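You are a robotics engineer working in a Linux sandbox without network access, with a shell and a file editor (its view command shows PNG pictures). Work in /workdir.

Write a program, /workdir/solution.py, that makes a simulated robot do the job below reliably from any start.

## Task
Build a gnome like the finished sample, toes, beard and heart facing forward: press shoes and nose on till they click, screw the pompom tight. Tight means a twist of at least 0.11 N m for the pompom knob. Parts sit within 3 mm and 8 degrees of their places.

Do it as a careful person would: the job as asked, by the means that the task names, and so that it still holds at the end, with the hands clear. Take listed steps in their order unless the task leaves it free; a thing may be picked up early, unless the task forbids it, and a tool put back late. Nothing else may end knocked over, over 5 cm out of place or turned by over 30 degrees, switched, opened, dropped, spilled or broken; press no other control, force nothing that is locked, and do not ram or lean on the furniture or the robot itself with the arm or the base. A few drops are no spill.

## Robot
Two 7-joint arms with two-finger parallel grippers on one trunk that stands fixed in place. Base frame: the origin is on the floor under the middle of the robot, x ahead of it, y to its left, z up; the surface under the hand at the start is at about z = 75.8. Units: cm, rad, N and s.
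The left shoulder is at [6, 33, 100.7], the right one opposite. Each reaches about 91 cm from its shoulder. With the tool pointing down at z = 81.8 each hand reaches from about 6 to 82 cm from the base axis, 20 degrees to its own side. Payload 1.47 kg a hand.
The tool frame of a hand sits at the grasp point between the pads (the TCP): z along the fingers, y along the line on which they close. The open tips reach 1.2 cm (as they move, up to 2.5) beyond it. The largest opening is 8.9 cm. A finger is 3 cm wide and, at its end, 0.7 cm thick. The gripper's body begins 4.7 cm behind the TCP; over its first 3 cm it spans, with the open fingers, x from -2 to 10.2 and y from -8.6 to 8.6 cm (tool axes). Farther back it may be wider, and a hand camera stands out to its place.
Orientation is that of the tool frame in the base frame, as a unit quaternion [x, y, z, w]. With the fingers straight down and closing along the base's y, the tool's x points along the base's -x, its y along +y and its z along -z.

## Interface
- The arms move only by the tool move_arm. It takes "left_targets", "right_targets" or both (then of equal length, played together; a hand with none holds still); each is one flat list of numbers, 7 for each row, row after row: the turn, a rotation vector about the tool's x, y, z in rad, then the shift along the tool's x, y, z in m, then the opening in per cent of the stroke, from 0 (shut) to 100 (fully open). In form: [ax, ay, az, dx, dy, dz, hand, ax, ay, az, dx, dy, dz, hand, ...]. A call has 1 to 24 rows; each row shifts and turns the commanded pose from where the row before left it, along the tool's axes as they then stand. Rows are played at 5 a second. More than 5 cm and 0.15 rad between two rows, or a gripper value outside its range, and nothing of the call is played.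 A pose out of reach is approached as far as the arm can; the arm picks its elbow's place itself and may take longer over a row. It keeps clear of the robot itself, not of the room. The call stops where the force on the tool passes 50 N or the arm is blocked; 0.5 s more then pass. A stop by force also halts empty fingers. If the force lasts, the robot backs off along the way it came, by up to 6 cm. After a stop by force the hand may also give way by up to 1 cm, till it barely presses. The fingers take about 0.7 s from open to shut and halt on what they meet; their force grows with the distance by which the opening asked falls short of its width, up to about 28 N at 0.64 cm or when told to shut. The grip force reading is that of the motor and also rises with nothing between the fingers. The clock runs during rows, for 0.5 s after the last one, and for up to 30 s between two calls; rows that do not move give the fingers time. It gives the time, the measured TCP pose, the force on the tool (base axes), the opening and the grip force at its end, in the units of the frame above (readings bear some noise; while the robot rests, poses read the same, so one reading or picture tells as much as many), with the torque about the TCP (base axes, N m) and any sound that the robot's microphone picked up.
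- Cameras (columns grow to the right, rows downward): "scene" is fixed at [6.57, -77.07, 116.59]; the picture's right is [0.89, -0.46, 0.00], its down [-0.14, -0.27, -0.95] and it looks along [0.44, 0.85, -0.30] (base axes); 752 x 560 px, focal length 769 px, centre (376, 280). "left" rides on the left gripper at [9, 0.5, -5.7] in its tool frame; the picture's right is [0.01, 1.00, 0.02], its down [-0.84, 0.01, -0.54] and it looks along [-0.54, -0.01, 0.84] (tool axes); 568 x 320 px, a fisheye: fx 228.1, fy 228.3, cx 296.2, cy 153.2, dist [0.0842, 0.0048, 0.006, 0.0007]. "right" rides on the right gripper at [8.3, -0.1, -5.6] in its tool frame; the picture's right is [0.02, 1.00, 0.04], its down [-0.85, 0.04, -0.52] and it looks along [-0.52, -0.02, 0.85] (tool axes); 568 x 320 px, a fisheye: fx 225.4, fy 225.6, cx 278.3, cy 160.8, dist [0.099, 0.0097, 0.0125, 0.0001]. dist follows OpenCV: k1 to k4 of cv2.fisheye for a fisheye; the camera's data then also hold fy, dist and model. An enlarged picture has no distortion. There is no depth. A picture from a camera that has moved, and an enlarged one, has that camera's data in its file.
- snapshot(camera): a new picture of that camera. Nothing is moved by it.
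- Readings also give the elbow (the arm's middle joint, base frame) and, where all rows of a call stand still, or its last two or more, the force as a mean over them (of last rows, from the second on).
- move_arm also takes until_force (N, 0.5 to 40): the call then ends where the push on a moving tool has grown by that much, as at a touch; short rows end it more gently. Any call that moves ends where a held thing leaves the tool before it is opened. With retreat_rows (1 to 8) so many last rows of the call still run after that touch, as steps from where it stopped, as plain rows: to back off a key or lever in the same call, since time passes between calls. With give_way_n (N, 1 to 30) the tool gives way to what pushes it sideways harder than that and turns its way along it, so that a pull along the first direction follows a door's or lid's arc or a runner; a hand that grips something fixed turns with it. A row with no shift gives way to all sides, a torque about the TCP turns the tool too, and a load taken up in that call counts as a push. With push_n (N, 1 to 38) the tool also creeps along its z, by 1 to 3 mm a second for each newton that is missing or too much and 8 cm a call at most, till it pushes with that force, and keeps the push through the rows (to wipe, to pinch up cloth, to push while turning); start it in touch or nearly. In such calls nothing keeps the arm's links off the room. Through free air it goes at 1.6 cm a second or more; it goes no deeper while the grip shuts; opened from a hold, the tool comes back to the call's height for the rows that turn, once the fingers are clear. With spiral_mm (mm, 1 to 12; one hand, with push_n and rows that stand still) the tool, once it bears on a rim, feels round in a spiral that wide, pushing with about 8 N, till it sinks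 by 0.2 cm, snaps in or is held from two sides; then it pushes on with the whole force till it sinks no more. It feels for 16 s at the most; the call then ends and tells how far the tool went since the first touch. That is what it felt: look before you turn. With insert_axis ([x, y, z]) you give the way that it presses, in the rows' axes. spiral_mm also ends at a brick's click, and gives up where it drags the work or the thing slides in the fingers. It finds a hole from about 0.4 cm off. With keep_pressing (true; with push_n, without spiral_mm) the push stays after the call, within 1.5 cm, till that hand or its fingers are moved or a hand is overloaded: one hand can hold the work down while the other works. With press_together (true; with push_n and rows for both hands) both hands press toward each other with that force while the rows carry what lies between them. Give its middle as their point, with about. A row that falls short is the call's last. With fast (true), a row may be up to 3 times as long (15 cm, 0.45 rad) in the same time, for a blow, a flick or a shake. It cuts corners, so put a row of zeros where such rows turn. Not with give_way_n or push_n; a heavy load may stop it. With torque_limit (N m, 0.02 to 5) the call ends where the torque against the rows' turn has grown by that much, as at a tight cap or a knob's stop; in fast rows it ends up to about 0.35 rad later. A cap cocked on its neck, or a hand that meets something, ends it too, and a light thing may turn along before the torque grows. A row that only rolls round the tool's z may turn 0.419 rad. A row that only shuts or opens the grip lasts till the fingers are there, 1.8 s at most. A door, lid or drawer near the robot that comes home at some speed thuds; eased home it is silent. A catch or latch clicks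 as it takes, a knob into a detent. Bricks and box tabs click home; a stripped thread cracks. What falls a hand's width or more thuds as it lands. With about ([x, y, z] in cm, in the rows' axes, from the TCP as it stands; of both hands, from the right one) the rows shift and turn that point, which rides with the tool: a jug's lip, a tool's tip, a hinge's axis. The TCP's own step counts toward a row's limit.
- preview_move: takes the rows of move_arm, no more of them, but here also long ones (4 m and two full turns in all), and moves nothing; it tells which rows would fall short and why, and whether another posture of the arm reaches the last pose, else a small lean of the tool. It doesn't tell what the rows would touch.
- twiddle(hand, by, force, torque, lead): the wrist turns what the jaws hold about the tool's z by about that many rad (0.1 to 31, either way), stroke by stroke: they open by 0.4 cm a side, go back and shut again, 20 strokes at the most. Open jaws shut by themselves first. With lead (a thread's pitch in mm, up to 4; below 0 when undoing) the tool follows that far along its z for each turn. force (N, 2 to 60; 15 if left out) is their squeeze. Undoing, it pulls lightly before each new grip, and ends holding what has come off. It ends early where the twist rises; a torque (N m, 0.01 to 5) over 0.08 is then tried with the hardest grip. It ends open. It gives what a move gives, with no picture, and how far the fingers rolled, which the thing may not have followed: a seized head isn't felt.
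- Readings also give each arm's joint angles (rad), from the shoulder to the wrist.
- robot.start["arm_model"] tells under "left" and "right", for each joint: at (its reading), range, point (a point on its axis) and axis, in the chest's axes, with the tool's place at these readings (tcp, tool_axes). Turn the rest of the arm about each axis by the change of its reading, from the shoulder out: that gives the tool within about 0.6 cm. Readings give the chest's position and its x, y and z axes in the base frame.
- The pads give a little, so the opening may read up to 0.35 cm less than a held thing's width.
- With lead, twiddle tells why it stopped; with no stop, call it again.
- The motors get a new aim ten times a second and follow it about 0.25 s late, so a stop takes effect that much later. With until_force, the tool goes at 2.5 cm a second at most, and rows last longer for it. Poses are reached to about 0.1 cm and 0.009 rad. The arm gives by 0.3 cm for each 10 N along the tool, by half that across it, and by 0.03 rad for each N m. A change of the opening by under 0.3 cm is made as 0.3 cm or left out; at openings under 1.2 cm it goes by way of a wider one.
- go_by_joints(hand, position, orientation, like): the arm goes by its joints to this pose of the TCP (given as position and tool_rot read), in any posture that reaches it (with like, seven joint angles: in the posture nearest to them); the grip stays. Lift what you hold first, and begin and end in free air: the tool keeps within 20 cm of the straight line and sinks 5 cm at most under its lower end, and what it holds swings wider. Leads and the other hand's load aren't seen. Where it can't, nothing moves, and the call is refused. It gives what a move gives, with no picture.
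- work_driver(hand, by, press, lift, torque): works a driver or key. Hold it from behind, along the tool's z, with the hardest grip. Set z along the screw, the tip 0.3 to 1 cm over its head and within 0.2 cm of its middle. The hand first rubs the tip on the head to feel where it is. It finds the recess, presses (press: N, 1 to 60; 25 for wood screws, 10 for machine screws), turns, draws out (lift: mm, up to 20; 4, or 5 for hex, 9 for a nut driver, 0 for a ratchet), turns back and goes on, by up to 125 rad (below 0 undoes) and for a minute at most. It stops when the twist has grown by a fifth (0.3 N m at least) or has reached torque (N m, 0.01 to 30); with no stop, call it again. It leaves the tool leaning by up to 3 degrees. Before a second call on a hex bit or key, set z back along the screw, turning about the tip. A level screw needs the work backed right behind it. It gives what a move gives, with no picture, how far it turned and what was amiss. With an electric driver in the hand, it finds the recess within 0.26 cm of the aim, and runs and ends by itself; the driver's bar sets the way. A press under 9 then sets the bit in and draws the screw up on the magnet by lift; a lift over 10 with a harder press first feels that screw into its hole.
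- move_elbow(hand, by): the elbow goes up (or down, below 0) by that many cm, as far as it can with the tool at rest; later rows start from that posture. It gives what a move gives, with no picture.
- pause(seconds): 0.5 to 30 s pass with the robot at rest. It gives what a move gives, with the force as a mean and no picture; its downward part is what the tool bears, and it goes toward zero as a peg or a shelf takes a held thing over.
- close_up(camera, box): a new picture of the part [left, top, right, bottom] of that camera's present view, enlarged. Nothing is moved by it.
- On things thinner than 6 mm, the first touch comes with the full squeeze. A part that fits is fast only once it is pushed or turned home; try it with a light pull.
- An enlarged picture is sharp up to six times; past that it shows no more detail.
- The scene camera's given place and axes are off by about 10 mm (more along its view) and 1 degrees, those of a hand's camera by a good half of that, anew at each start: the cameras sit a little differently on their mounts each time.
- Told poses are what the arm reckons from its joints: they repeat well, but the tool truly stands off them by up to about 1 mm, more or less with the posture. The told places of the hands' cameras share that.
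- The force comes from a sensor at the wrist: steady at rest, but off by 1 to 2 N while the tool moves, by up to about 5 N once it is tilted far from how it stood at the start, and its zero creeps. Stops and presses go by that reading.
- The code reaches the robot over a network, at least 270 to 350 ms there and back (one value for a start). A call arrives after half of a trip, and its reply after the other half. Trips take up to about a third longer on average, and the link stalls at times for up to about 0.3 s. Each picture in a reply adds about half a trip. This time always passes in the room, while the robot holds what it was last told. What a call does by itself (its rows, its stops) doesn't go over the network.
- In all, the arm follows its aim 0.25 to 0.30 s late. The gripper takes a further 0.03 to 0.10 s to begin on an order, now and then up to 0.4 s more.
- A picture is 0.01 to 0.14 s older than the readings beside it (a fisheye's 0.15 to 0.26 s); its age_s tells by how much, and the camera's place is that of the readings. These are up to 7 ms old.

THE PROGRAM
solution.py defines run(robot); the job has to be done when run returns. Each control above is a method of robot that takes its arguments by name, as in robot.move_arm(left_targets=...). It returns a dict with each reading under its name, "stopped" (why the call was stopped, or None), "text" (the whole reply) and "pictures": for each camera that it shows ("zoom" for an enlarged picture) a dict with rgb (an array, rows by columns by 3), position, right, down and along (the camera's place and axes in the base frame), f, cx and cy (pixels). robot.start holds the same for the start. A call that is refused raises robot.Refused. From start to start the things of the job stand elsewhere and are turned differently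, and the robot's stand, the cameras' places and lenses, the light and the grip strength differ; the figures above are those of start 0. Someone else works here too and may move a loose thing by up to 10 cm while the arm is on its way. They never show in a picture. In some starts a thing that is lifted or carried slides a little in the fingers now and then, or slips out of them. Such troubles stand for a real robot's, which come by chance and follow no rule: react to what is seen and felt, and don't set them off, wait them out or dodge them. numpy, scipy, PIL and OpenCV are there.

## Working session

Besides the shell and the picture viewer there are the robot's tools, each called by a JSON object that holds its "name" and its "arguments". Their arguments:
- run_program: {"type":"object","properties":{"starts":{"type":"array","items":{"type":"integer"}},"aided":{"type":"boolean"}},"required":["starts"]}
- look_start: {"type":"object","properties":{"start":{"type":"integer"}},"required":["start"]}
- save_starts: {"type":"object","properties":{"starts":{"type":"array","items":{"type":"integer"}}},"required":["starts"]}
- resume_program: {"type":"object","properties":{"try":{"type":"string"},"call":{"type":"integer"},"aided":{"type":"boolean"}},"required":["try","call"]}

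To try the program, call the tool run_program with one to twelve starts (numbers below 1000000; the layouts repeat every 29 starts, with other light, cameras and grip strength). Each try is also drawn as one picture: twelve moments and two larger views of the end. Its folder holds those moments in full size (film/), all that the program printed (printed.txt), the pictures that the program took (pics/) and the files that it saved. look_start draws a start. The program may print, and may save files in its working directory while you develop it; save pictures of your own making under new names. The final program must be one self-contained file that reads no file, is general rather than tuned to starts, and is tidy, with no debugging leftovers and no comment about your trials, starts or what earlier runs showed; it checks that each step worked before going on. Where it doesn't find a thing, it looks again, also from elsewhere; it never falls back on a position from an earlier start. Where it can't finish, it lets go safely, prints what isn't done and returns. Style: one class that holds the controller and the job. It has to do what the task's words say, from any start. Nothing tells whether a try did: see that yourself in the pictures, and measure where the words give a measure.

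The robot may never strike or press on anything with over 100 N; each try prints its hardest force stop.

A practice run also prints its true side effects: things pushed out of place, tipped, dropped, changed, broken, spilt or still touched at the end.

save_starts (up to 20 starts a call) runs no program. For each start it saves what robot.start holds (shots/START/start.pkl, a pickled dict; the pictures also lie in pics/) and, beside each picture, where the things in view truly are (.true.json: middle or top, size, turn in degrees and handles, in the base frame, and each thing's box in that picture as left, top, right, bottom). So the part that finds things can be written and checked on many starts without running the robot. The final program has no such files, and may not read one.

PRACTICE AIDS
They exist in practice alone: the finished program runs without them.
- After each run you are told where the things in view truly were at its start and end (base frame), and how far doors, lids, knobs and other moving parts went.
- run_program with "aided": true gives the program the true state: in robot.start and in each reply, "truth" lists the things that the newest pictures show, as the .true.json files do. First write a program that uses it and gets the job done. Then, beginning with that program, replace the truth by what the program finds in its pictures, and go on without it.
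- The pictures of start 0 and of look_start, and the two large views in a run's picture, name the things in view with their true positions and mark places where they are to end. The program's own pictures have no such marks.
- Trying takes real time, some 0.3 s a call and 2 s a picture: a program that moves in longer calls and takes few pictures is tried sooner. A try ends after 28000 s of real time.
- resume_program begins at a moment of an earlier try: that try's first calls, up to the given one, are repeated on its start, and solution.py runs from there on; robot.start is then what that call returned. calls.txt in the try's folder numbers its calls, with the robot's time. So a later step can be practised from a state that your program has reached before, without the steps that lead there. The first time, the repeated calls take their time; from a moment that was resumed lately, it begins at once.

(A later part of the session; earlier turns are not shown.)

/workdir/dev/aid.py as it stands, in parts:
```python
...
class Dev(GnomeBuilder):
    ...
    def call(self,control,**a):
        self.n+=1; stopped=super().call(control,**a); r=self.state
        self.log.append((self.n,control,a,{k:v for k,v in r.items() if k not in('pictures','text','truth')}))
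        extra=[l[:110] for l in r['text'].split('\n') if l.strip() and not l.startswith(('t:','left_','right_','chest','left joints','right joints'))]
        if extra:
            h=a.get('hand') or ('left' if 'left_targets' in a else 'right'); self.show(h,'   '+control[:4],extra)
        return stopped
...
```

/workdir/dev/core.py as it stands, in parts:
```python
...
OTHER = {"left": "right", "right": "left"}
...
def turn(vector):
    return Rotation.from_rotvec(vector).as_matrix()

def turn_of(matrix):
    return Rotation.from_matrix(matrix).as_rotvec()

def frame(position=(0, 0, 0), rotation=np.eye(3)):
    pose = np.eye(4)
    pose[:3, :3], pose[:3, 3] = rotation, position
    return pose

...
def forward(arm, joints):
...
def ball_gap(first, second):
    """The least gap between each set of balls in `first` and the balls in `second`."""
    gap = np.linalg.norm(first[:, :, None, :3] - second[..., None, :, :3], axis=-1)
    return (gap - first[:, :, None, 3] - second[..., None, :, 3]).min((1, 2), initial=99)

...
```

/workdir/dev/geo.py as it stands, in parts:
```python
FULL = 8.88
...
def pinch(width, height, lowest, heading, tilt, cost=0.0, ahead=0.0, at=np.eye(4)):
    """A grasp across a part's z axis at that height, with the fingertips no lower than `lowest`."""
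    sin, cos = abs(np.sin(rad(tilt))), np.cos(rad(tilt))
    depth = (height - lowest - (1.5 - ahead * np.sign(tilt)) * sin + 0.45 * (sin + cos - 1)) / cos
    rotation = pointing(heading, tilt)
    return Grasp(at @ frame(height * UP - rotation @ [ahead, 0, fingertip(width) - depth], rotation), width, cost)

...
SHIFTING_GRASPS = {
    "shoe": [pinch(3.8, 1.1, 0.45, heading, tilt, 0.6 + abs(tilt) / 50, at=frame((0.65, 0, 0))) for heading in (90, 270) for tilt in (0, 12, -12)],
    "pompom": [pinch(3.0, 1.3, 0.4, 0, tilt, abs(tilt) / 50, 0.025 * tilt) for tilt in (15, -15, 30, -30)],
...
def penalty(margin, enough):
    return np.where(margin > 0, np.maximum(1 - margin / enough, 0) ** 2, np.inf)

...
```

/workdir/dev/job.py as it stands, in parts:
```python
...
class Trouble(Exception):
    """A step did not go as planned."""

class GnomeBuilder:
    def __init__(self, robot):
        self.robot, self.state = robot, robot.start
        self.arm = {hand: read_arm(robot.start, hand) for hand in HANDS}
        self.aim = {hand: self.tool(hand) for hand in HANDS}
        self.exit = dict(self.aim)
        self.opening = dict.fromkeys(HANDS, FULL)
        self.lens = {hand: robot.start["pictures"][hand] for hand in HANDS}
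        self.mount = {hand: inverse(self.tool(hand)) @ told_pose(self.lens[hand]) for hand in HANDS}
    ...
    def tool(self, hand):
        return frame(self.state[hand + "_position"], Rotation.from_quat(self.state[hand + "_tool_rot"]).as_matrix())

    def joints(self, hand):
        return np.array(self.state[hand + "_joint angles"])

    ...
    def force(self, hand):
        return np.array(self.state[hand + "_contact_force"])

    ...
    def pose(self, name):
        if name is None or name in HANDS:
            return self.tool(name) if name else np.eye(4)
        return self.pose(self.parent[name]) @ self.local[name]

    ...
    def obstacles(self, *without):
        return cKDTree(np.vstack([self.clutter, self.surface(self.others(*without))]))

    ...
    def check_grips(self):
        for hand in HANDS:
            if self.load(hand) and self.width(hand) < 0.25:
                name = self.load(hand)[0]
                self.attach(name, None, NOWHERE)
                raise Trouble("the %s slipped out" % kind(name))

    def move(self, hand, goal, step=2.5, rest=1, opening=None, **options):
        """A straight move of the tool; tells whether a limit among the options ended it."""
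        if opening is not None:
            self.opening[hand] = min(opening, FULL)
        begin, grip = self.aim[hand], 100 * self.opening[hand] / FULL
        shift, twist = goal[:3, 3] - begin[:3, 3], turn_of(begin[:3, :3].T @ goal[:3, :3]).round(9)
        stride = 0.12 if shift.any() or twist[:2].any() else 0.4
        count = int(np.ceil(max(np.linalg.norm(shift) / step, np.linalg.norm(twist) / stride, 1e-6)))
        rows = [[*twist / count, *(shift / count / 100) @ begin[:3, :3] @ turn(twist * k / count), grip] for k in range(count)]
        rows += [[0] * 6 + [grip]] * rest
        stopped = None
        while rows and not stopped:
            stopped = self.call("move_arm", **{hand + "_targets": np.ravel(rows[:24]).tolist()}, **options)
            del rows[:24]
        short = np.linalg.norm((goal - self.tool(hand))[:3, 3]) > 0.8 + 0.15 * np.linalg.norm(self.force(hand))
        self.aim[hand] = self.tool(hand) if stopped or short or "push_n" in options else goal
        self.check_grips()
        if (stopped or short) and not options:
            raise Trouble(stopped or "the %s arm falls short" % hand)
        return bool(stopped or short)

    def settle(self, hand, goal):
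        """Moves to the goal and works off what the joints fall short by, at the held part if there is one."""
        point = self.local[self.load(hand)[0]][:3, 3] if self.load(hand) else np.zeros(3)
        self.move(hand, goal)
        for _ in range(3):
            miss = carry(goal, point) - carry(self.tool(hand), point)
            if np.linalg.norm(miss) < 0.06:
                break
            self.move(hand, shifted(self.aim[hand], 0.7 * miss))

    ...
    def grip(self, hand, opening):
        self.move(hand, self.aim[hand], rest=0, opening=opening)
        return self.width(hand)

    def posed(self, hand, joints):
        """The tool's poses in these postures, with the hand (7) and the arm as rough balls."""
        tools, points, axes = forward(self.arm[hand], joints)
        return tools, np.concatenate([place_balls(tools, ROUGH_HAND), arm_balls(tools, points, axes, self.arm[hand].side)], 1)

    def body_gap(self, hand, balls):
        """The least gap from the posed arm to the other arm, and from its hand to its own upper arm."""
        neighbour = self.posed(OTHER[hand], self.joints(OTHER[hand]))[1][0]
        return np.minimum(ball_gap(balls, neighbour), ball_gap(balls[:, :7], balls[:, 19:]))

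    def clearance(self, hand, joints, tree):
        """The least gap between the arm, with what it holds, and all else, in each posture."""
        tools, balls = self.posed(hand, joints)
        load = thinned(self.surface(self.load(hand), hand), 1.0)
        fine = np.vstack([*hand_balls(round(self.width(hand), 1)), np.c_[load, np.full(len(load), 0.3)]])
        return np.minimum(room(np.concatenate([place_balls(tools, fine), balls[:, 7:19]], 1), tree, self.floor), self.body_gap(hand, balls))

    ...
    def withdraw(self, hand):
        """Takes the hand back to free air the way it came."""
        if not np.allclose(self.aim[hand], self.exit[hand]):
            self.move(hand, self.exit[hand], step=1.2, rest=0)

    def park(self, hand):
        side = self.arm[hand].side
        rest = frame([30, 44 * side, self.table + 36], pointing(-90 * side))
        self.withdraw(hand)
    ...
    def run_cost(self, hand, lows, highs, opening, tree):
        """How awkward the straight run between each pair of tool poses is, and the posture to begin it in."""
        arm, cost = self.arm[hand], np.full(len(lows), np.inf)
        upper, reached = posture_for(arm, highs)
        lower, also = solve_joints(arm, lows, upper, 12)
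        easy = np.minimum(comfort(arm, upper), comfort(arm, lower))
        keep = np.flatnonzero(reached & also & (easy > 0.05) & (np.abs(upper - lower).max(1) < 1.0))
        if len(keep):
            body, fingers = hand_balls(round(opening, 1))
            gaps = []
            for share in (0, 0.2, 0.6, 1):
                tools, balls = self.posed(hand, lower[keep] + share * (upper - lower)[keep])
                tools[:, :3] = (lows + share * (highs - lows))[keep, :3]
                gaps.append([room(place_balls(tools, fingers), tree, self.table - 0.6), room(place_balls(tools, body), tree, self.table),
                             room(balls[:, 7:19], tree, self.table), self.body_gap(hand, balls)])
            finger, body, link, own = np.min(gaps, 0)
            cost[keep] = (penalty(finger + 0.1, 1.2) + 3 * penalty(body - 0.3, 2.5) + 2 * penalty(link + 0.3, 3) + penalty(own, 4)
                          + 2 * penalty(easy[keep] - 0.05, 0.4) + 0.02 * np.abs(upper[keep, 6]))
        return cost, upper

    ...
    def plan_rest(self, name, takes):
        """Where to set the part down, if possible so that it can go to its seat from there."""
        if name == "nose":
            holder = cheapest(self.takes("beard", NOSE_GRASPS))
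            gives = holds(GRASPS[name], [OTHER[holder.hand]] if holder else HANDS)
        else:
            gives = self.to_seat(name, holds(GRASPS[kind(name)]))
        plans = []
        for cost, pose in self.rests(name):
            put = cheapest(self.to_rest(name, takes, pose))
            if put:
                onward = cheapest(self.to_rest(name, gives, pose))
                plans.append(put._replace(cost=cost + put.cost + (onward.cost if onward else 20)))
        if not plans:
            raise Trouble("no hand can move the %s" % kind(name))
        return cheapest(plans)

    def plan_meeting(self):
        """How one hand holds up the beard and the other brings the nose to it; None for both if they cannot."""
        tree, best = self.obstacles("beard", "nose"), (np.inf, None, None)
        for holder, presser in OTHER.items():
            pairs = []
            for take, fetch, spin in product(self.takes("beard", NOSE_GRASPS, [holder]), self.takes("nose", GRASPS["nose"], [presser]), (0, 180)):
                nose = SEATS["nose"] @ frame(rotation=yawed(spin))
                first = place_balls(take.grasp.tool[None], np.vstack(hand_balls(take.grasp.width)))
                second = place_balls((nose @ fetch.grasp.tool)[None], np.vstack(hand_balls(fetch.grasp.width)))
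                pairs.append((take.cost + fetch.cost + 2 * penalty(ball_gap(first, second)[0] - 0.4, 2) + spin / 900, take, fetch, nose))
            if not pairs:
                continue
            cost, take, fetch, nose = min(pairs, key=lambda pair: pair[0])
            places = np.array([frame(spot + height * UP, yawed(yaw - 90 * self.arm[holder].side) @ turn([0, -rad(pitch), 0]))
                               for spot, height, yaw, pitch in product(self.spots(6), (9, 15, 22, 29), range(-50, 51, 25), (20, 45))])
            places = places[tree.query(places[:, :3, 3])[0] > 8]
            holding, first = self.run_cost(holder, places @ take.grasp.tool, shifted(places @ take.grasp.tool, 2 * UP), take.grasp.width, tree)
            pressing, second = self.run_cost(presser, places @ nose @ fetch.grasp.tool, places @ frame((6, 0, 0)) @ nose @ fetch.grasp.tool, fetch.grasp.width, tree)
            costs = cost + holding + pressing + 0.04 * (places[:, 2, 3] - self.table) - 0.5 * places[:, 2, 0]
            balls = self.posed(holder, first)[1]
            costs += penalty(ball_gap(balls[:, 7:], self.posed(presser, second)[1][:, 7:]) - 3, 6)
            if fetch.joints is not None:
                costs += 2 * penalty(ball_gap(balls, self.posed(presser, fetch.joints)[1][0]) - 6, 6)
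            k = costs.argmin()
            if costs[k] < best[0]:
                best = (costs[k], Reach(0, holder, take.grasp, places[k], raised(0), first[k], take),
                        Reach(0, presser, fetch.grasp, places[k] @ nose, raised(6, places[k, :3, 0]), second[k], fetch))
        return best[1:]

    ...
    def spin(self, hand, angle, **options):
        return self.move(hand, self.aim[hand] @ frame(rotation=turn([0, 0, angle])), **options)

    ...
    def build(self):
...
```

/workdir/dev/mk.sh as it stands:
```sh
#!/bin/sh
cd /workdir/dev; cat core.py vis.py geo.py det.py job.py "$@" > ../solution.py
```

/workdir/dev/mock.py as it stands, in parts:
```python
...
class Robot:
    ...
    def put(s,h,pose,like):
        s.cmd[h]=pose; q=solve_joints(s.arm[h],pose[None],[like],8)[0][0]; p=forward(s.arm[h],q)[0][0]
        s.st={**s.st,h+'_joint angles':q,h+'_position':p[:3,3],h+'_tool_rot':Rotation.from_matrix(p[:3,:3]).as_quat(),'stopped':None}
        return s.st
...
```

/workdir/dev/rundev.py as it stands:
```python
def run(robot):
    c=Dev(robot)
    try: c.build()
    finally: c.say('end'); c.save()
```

```bash
cd /workdir/dev && python - <<'E'
s=open('job.py').read()
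a=s.index('    def move(self'); b=s.index('    def settle(')
s=s[:a]+'''    def play(self, hand, rows, goal, rest=1, **options):
        """Plays rows that lead to the goal; tells whether a limit among the options ended them."""
        rows, stopped = [[*row, 100 * self.opening[hand] / FULL] for row in rows + [[0] * 6] * rest], None
        while rows and not stopped:
            stopped = self.call("move_arm", **{hand + "_targets": np.ravel(rows[:24]).tolist()}, **options)
            del rows[:24]
        short = np.linalg.norm((goal - self.tool(hand))[:3, 3]) > 0.8 + 0.15 * np.linalg.norm(self.force(hand))
        self.aim[hand] = self.tool(hand) if stopped or short or "push_n" in options else goal
        self.check_grips()
        if (stopped or short) and not options:
            raise Trouble(stopped or "the %s arm falls short" % hand)
        return bool(stopped or short)

    def move(self, hand, goal, step=2.5, **options):
        """A straight move of the tool."""
        begin = self.aim[hand]
        shift, twist = (goal - begin)[:3, 3] @ begin[:3, :3], turn_of(begin[:3, :3].T @ goal[:3, :3])
        count = int(np.ceil(max(np.linalg.norm(shift) / step, np.linalg.norm(twist) / 0.12, 1e-6)))
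        return self.play(hand, [[*twist / count, *shift / count / 100 @ turn(twist * k / count)] for k in range(count)], goal, **options)

'''+s[b:]
s=s.replace('''        self.move(hand, self.aim[hand], rest=0, opening=opening)
''','''        self.opening[hand] = min(opening, FULL)
        self.play(hand, [], self.aim[hand])
''')
s=s.replace('''        return self.move(hand, self.aim[hand] @ frame(rotation=turn([0, 0, angle])), **options)''','''        count = 1 + int(abs(angle) / 0.4)
        return self.play(hand, [[0, 0, angle / count, 0, 0, 0]] * count, self.aim[hand] @ frame(rotation=turn([0, 0, angle])), **options)''')
s=s.replace('''        if not np.allclose(self.aim[hand], self.exit[hand]):
            self.move(hand, self.exit[hand], step=1.2, rest=0)
''','''        try:
            if not np.allclose(self.aim[hand], self.exit[hand]):
                self.move(hand, self.exit[hand], step=1.2, rest=0)
        except OutOfReach:
            self.exit[hand] = self.aim[hand]
''')
s=s.replace('raise Trouble(stopped or "the %s arm falls short" % hand)','raise Trouble(stopped) if stopped else OutOfReach("the %s arm falls short" % hand)')
s=s.replace('''class GnomeBuilder:''','''class OutOfReach(Trouble):
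    """An arm did not get to where it was sent."""

class GnomeBuilder:''')
open('job.py','w').write(s)
E
cat > t_route.py <<'E'
exec(open('/workdir/dev/mock.py').read().split("if __name__")[0])
class M2(Mock):
    def route(c,hand,goal):
        try: return super().route(hand,goal)
        except Trouble:
            here=c.joints(hand); print(c.o,'\n',hand,'here',here,'goal',goal,'other',c.joints(OTHER[hand]),'tool',forward(c.arm[hand],goal)[0][0,:3,3],c.tool(OTHER[hand])[:3,3])
            P=np.linspace(here,goal,16); print(c.clearance(hand,P,c.obstacles(hand)).round(1),c.body_gap(hand,c.posed(hand,P)[1]).round(1)); raise KeyError
for s in map(int,sys.argv[1:]):
    c=M2(Robot(s)); c.s=s
    try: c.build()
    except KeyError: pass
E
./mk.sh aid.py rundev.py; export OMP_NUM_THREADS=1; python t_route.py 6 10 11 15 21 28; grep -A12 -e '--- 13 ' ../all.txt | cut -c1-90
```

```text
 sho:r0.9>2.7'' sho:r0.4>1.3 bod:r0.0>0.1 bea:r0.1>0.0 nos:l0.0>0.0 [>0.3] bea:r0.2>0.2' hea:r0.3>1.1'' hat:r0.5>1.2 pom:l0.0>0.2 
 right here [-0.43 -0.69  0.    2.18  0.    1.66  1.14] goal [ 0.97  0.03 -0.    2.44 -0.88  1.1   2.4 ] other [0.94 0.78 0.   0.73 0.   1.64 0.1 ] tool [ 37.75 -12.07  86.23] [ 44.8  -19.9  103.12]
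[ 9.   9.   9.   9.   6.8  3.1 -0.7 -4.  -6.4 -8.5 -6.2 -3.7 -4.7 -2.2  1.4  4.2] [15.6 13.8 11.7  9.6  6.8  3.1 -0.7 -4.  -6.4 -8.5 -6.2 -3.7 -4.7 -2.2  1.4  5.2]
 sho:r0.5>1.5'' [ sho:r2.0>2.8] sho:r0.2>0.8 bod:r0.0>0.2 bea:l0.0>0.0 nos:r0.4 
 right here [-0.43 -0.69  0.    2.18  0.    1.66  1.14] goal [ 0.88  1.07  0.    0.74  0.01  1.12 -0.07] other [0.41 0.6  0.03 0.96 0.3  1.44 1.99] tool [54.11 25.7  87.08] [ 63.    -1.07 108.15]
[ 9.   9.   9.   9.   9.   9.   9.   9.   6.1  0.1 -6.5 -7.  -6.4 -2.3  3.4  6.4] [15.6 19.4 22.5 24.8 27.1 22.5 17.3 11.8  6.1  0.1 -6.5 -7.  -6.4 -2.3  3.4  7.8]
 sho:l0.4>0.7 sho:r0.1'>2.6'''' bod:r0.0>0.1 bea:l0.5>0.0 nos:r0.0>0.0 [>0.2] bea:l0.2>0.2' hea:l0.2>2.1' hat:r0.5>1.1 pom:r0.0>0.2 
 left here [-0.43 -0.69 -0.    2.17 -0.    1.66  1.14] goal [ 1.03  1.02 -0.13  0.97 -0.73  1.2   1.78] other [0.34 0.78 0.   0.71 0.   1.65 0.07] tool [ 58.78 -16.67  86.53] [ 67.9  -11.4  103.42]
[ 9.   9.   9.   9.   9.   9.   9.   9.   9.   9.   7.3  1.8 -2.1 -0.6 -0.6  3.4] [15.7 18.9 21.5 23.3 25.1 27.  28.7 26.3 19.9 13.5  7.3  1.8 -2.1 -0.6 -0.6  3.4]
 sho:l0.3>0.6 sho:r0.1>2.3'' bod:r0.0>0.1 bea:r0.5>0.0 nos:l0.0>0.0 [>0.2] bea:l0.2>0.2''' hea:l0.3>1.1' hat:r0.0>1.0 pom:r0.0>0.0 
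 left here [-0.43 -0.69 -0.    2.18 -0.    1.66  1.14] goal [ 1.08  0.76 -0.09  1.37 -0.71  1.35  2.14] other [ 0.56  0.47  0.    1.23  0.    1.44 -0.03] tool [50.39 -8.85 86.23] [ 57.3   -0.9  103.12]
[ 9.   9.   9.   9.   9.   9.   6.5  5.   6.   2.8 -2.5 -6.7 -6.1 -4.3 -1.1  5.1] [15.6 17.7 19.8 21.5 22.7 23.9 19.6 14.1  8.4  2.8 -2.5 -6.7 -6.1 -4.3 -1.1  5.4]
 sho:l0.4>0.9 sho:l0.9>3.1'' bod:r0.0>0.1 bea:l0.0>0.0 nos:r0.1>0.0 [>0.1] bea:l0.0>0.1' hea:r0.3>1.3' hat:r0.0>1.0 pom:r0.0>0.0 
 left here [-0.43 -0.7   0.    2.2  -0.    1.64  1.14] goal [ 1.35  0.67 -0.08  1.53 -0.69  1.35  2.25] other [ 0.57 -0.1  -0.    1.99  0.    1.25 -0.1 ] tool [ 35.5  -15.49  85.53] [ 43.8   -9.   102.42]
[ 9.   9.   9.   9.   7.3  6.7  7.7  9.   9.   4.2 -2.5 -7.5 -7.8 -2.9 -1.6  3.7] [15.3 17.1 18.9 20.7 22.  23.  22.  16.6 10.5  4.2 -2.5 -7.5 -7.8 -2.9 -1.6  3.7]
 sho:l0.4>1.0 sho:r0.4>0.8 bod:r0.0>0.1 bea:l0.0>0.0 nos:r0.0 
 right here [-0.43 -0.7   0.    2.22 -0.    1.62  1.14] goal [ 0.96  0.64 -0.    1.46 -0.    1.04 -0.09] other [0.46 0.33 0.02 1.39 0.32 1.26 1.98] tool [42.   18.4  85.65] [ 57.    -1.07 106.85]
[ 9.   9.   9.   9.   9.   9.   9.   9.   6.2  0.8 -3.6 -6.5 -5.8 -0.4  3.6  4.3] [15.  17.5 20.1 22.7 24.7 20.9 16.2 11.3  6.2  0.8 -3.6 -6.5 -5.8 -0.4  3.6  7.7]
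--- 13 [43.81, 14.81, 103.45] [38.69, -25.34, 105.15] [ 27.91  -1.99 176.43] [ 0.2591  0.0
   log slice base         [60.2, 0.6, 86.1] [14.0, 14.0, 21.4] -94.0 0 [75.4, 96.9]
   gnome body             [71.1, 4.5, 78.7] [5.6, 5.6, 6.6] -88.0 0 [75.4, 82.0]
   gnome beard            [69.6, 24.3, 81.4] [7.0, 6.9, 6.8] -98.0 90 [77.9, 84.8]
   gnome hat              [67.8, -25.8, 79.8] [5.8, 5.8, 8.8] 91.0 0 [75.4, 84.2]
   heart pick             [62.8, -17.9, 76.0] [4.0, 1.2, 11.9] 89.0 90 [75.4, 76.6]
   gnome shoe             [73.7, -4.3, 76.5] [2.5, 3.8, 2.1] 110.0 0 [75.4, 77.5]
   gnome shoe             [53.0, -23.1, 76.5] [2.5, 3.8, 2.1] -133.0 0 [75.4, 77.5]
   gnome nose             [55.7, 17.5, 76.4] [2.2, 2.2, 2.0] 167.0 0 [75.4, 77.4]
   pompom knob            [59.1, -23.0, 76.8] [3.0, 3.0, 2.8] -79.0 0 [75.4, 78.2]
   drying stand           [69.4, 21.8, 79.5] [13.0, 8.0, 8.2] -98.0 0 [75.4, 83.6]
   sample sign            [58.4, 39.9, 77.4] [9.0, 2.2, 4.0] -91.0 0 [75.4, 79.4]
   finished sample gnome  [71.7, 38.7, 86.9] [14.5, 14.0, 23.0] -81.0 0 [75.4, 98.4]
```

```bash
cd /workdir/dev && python - <<'E'
s=open('geo.py').read()
s=s.replace('''    "shoe": [pinch(3.8, 1.1, 0.45, heading, tilt, 0.6 + abs(tilt) / 50, at=frame((0.65, 0, 0))) for heading in (90, 270) for tilt in (0, 12, -12)],''',
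'''    "shoe": [pinch(2.5, 1.1, 0.4, heading, tilt, abs(tilt) / 50, 0.02 * tilt) for heading, tilt in ((0, 14), (0, 28), (180, -14), (180, -28))]
            + [pinch(3.8, 1.1, 0.35, heading, tilt, 0.8 + abs(tilt) / 50, 0.03 * tilt, frame((0.65, 0, 0)))
               for heading in (90, 270) for tilt in (0, 12, -12, 24, -24)],''')
open('geo.py','w').write(s)
s=open('job.py').read()
s=s.replace('''            finger, body, link, own = np.min(gaps, 0)
''','''            finger, body, link, own = np.min(gaps, 0)
            passing = np.min([self.body_gap(hand, self.posed(hand, joints)[1]) for joints in np.linspace(self.joints(hand), upper[keep], 7)[3:]], 0)
''').replace('''+ 0.02 * np.abs(upper[keep, 6]))''','''+ 0.02 * np.abs(upper[keep, 6]) + 0.15 * np.maximum(10 - passing, 0))''')
s=s.replace('''                costs += 2 * penalty(ball_gap(balls, self.posed(presser, fetch.joints)[1][0]) - 6, 6)''','''                swept = np.vstack(self.posed(presser, np.linspace(self.joints(presser), fetch.joints, 7)[3:])[1])
                costs += 2 * penalty(ball_gap(balls, swept) - 5, 6)''')
s=s.replace('''                plans.append(put._replace(cost=cost + put.cost + (onward.cost if onward else 20)))''','''                cost += onward.cost - 0.02 * self.arm[onward.hand].side * pose[1, 3] if onward else 20
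                plans.append(put._replace(cost=cost + put.cost))''')
open('job.py','w').write(s)
E
./mk.sh aid.py rundev.py; export OMP_NUM_THREADS=1; python mock.py $(seq 0 14) > /tmp/a.txt 2>&1 & python mock.py $(seq 15 28) > /tmp/b.txt 2>&1; wait; cat /tmp/a.txt /tmp/b.txt | grep -E "<|UNST|Error|^13|^10" | cut -c1-420; cat /tmp/a.txt /tmp/b.txt | wc -l
```

```text
10 sho:r0.5>1.5'' [ sho:r2.0>2.7] sho:r0.5>1.1 bod:r0.0>0.2 [ nos:r0.4>-0.1] bea:l0.0>0.0 nos:r0.0>0.0 [>0.9] bea:r0.2>0.3' [ hea:l0.4>0.9] hea:l0.3>1.1' [ hat:r0.0>1.0] hat:l0.5>1.3'' [ pom:r0.0>20.0] [ pom:r0.0>20.0] [ pom:r0.0>20.0] [ pom:r0.0>20.0] [ pom:r0.0>20.0] [ pom:r0.0>20.0] <not done: pompom> 468 calls 78s
13 [ sho:r0.7>1.1] sho:r0.3'>0.6 sho:r0.4>0.7 bod:r0.3>0.4 [ nos:l0.0>-0.2] bea:l0.0>0.0 nos:r0.0>0.0 [>-0.3] bea:l0.1>0.2' [ hea:r0.4>1.5] hea:r0.4>1.5' hat:r0.0>1.1'' pom:r0.0>0.0 steady 365 calls 26s
16 sho:r0.5>0.8 [ sho:r1.2>1.5] sho:l0.3>0.6 bod:r0.0>0.1 bea:l0.0>0.0 nos:r0.0>0.0 [>-0.2] bea:r0.2>0.2' hea:r0.5>1.3'' <heart: the right arm falls short> hea:r1.0 <heart: out of the right arm's reach> hea:r1.0 <heart: out of the right arm's reach> hea:r1.0 <heart: out of the right arm's reach> hea:r1.0 <heart: out of the right arm's reach> hea:r1.0 <heart: out of the right arm's reach> <not done: heart, hat, pompom
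25 sho:r0.4>0.7 sho:r0.3>0.6 bod:r0.0>0.1 bea:r0.0>0.0 nos:l0.1>0.0 [>0.2] bea:l0.0>0.1' [ hea:r0.4>0.9] hea:r0.3>1.1'' <heart: the right arm falls short> hea:r1.0 <heart: out of the right arm's reach> hea:r1.0 <heart: out of the right arm's reach> hea:r1.0 <heart: out of the right arm's reach> hea:r1.0 <heart: out of the right arm's reach> <not done: heart, hat, pompom> 255 calls 16s
29
```

```bash
cd /workdir; ls -la . dev; wc -l dev/*.py
```

```text
.:
total 156
drwxr-xr-x  7 agent agent  4096 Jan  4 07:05 .
drwxr-xr-x 22 root  root   4096 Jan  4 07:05 ..
-rw-r--r--  1 agent agent 40419 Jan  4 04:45 all.txt
drwxr-xr-x  3 agent agent  4096 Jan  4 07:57 dev
-rw-r--r--  1 agent agent   369 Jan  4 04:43 lib_truth.py
-rw-r--r--  1 agent agent   754 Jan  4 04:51 mont.py
drwxr-xr-x  2 agent agent  4096 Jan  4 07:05 pics
drwxr-xr-x 15 agent agent  4096 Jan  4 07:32 runs
drwxr-xr-x 31 agent agent  4096 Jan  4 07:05 shots
-rw-r--r--  1 agent agent 77615 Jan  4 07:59 solution.py
drwxr-xr-x  3 agent agent  4096 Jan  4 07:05 start0

dev:
total 140
drwxr-xr-x 3 agent agent  4096 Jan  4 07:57 .
drwxr-xr-x 7 agent agent  4096 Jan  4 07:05 ..
-rw-r--r-- 1 agent agent  5609 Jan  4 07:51 aid.py
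-rw-r--r-- 1 agent agent 10876 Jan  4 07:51 core.py
-rw-r--r-- 1 agent agent  6294 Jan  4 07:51 det.py
-rw-r--r-- 1 agent agent  5316 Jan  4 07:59 geo.py
-rw-r--r-- 1 agent agent 38952 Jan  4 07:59 job.py
-rw-r--r-- 1 agent agent  2573 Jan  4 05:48 ld.py
-rw-r--r-- 1 agent agent   933 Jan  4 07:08 mini.py
-rwxr-xr-x 1 agent agent    89 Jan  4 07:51 mk.sh
-rw-r--r-- 1 agent agent  3654 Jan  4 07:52 mock.py
drwxr-xr-x 2 agent agent  4096 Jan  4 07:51 old
-rw-r--r-- 1 agent agent    88 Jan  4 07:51 rundev.py
-rw-r--r-- 1 agent agent  1605 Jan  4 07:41 t_col.py
-rw-r--r-- 1 agent agent  1702 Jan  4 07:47 t_det.py
-rw-r--r-- 1 agent agent   653 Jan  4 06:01 t_meet.py
-rw-r--r-- 1 agent agent  1079 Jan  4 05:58 t_plan.py
-rw-r--r-- 1 agent agent   616 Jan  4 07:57 t_route.py
-rw-r--r-- 1 agent agent 10480 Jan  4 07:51 vis.py
   85 dev/aid.py
  216 dev/core.py
  100 dev/det.py
   96 dev/geo.py
  726 dev/job.py
   48 dev/ld.py
   16 dev/mini.py
   58 dev/mock.py
    4 dev/rundev.py
   23 dev/t_col.py
   22 dev/t_det.py
   11 dev/t_meet.py
   17 dev/t_plan.py
   11 dev/t_route.py
  170 dev/vis.py
 1603 total
```

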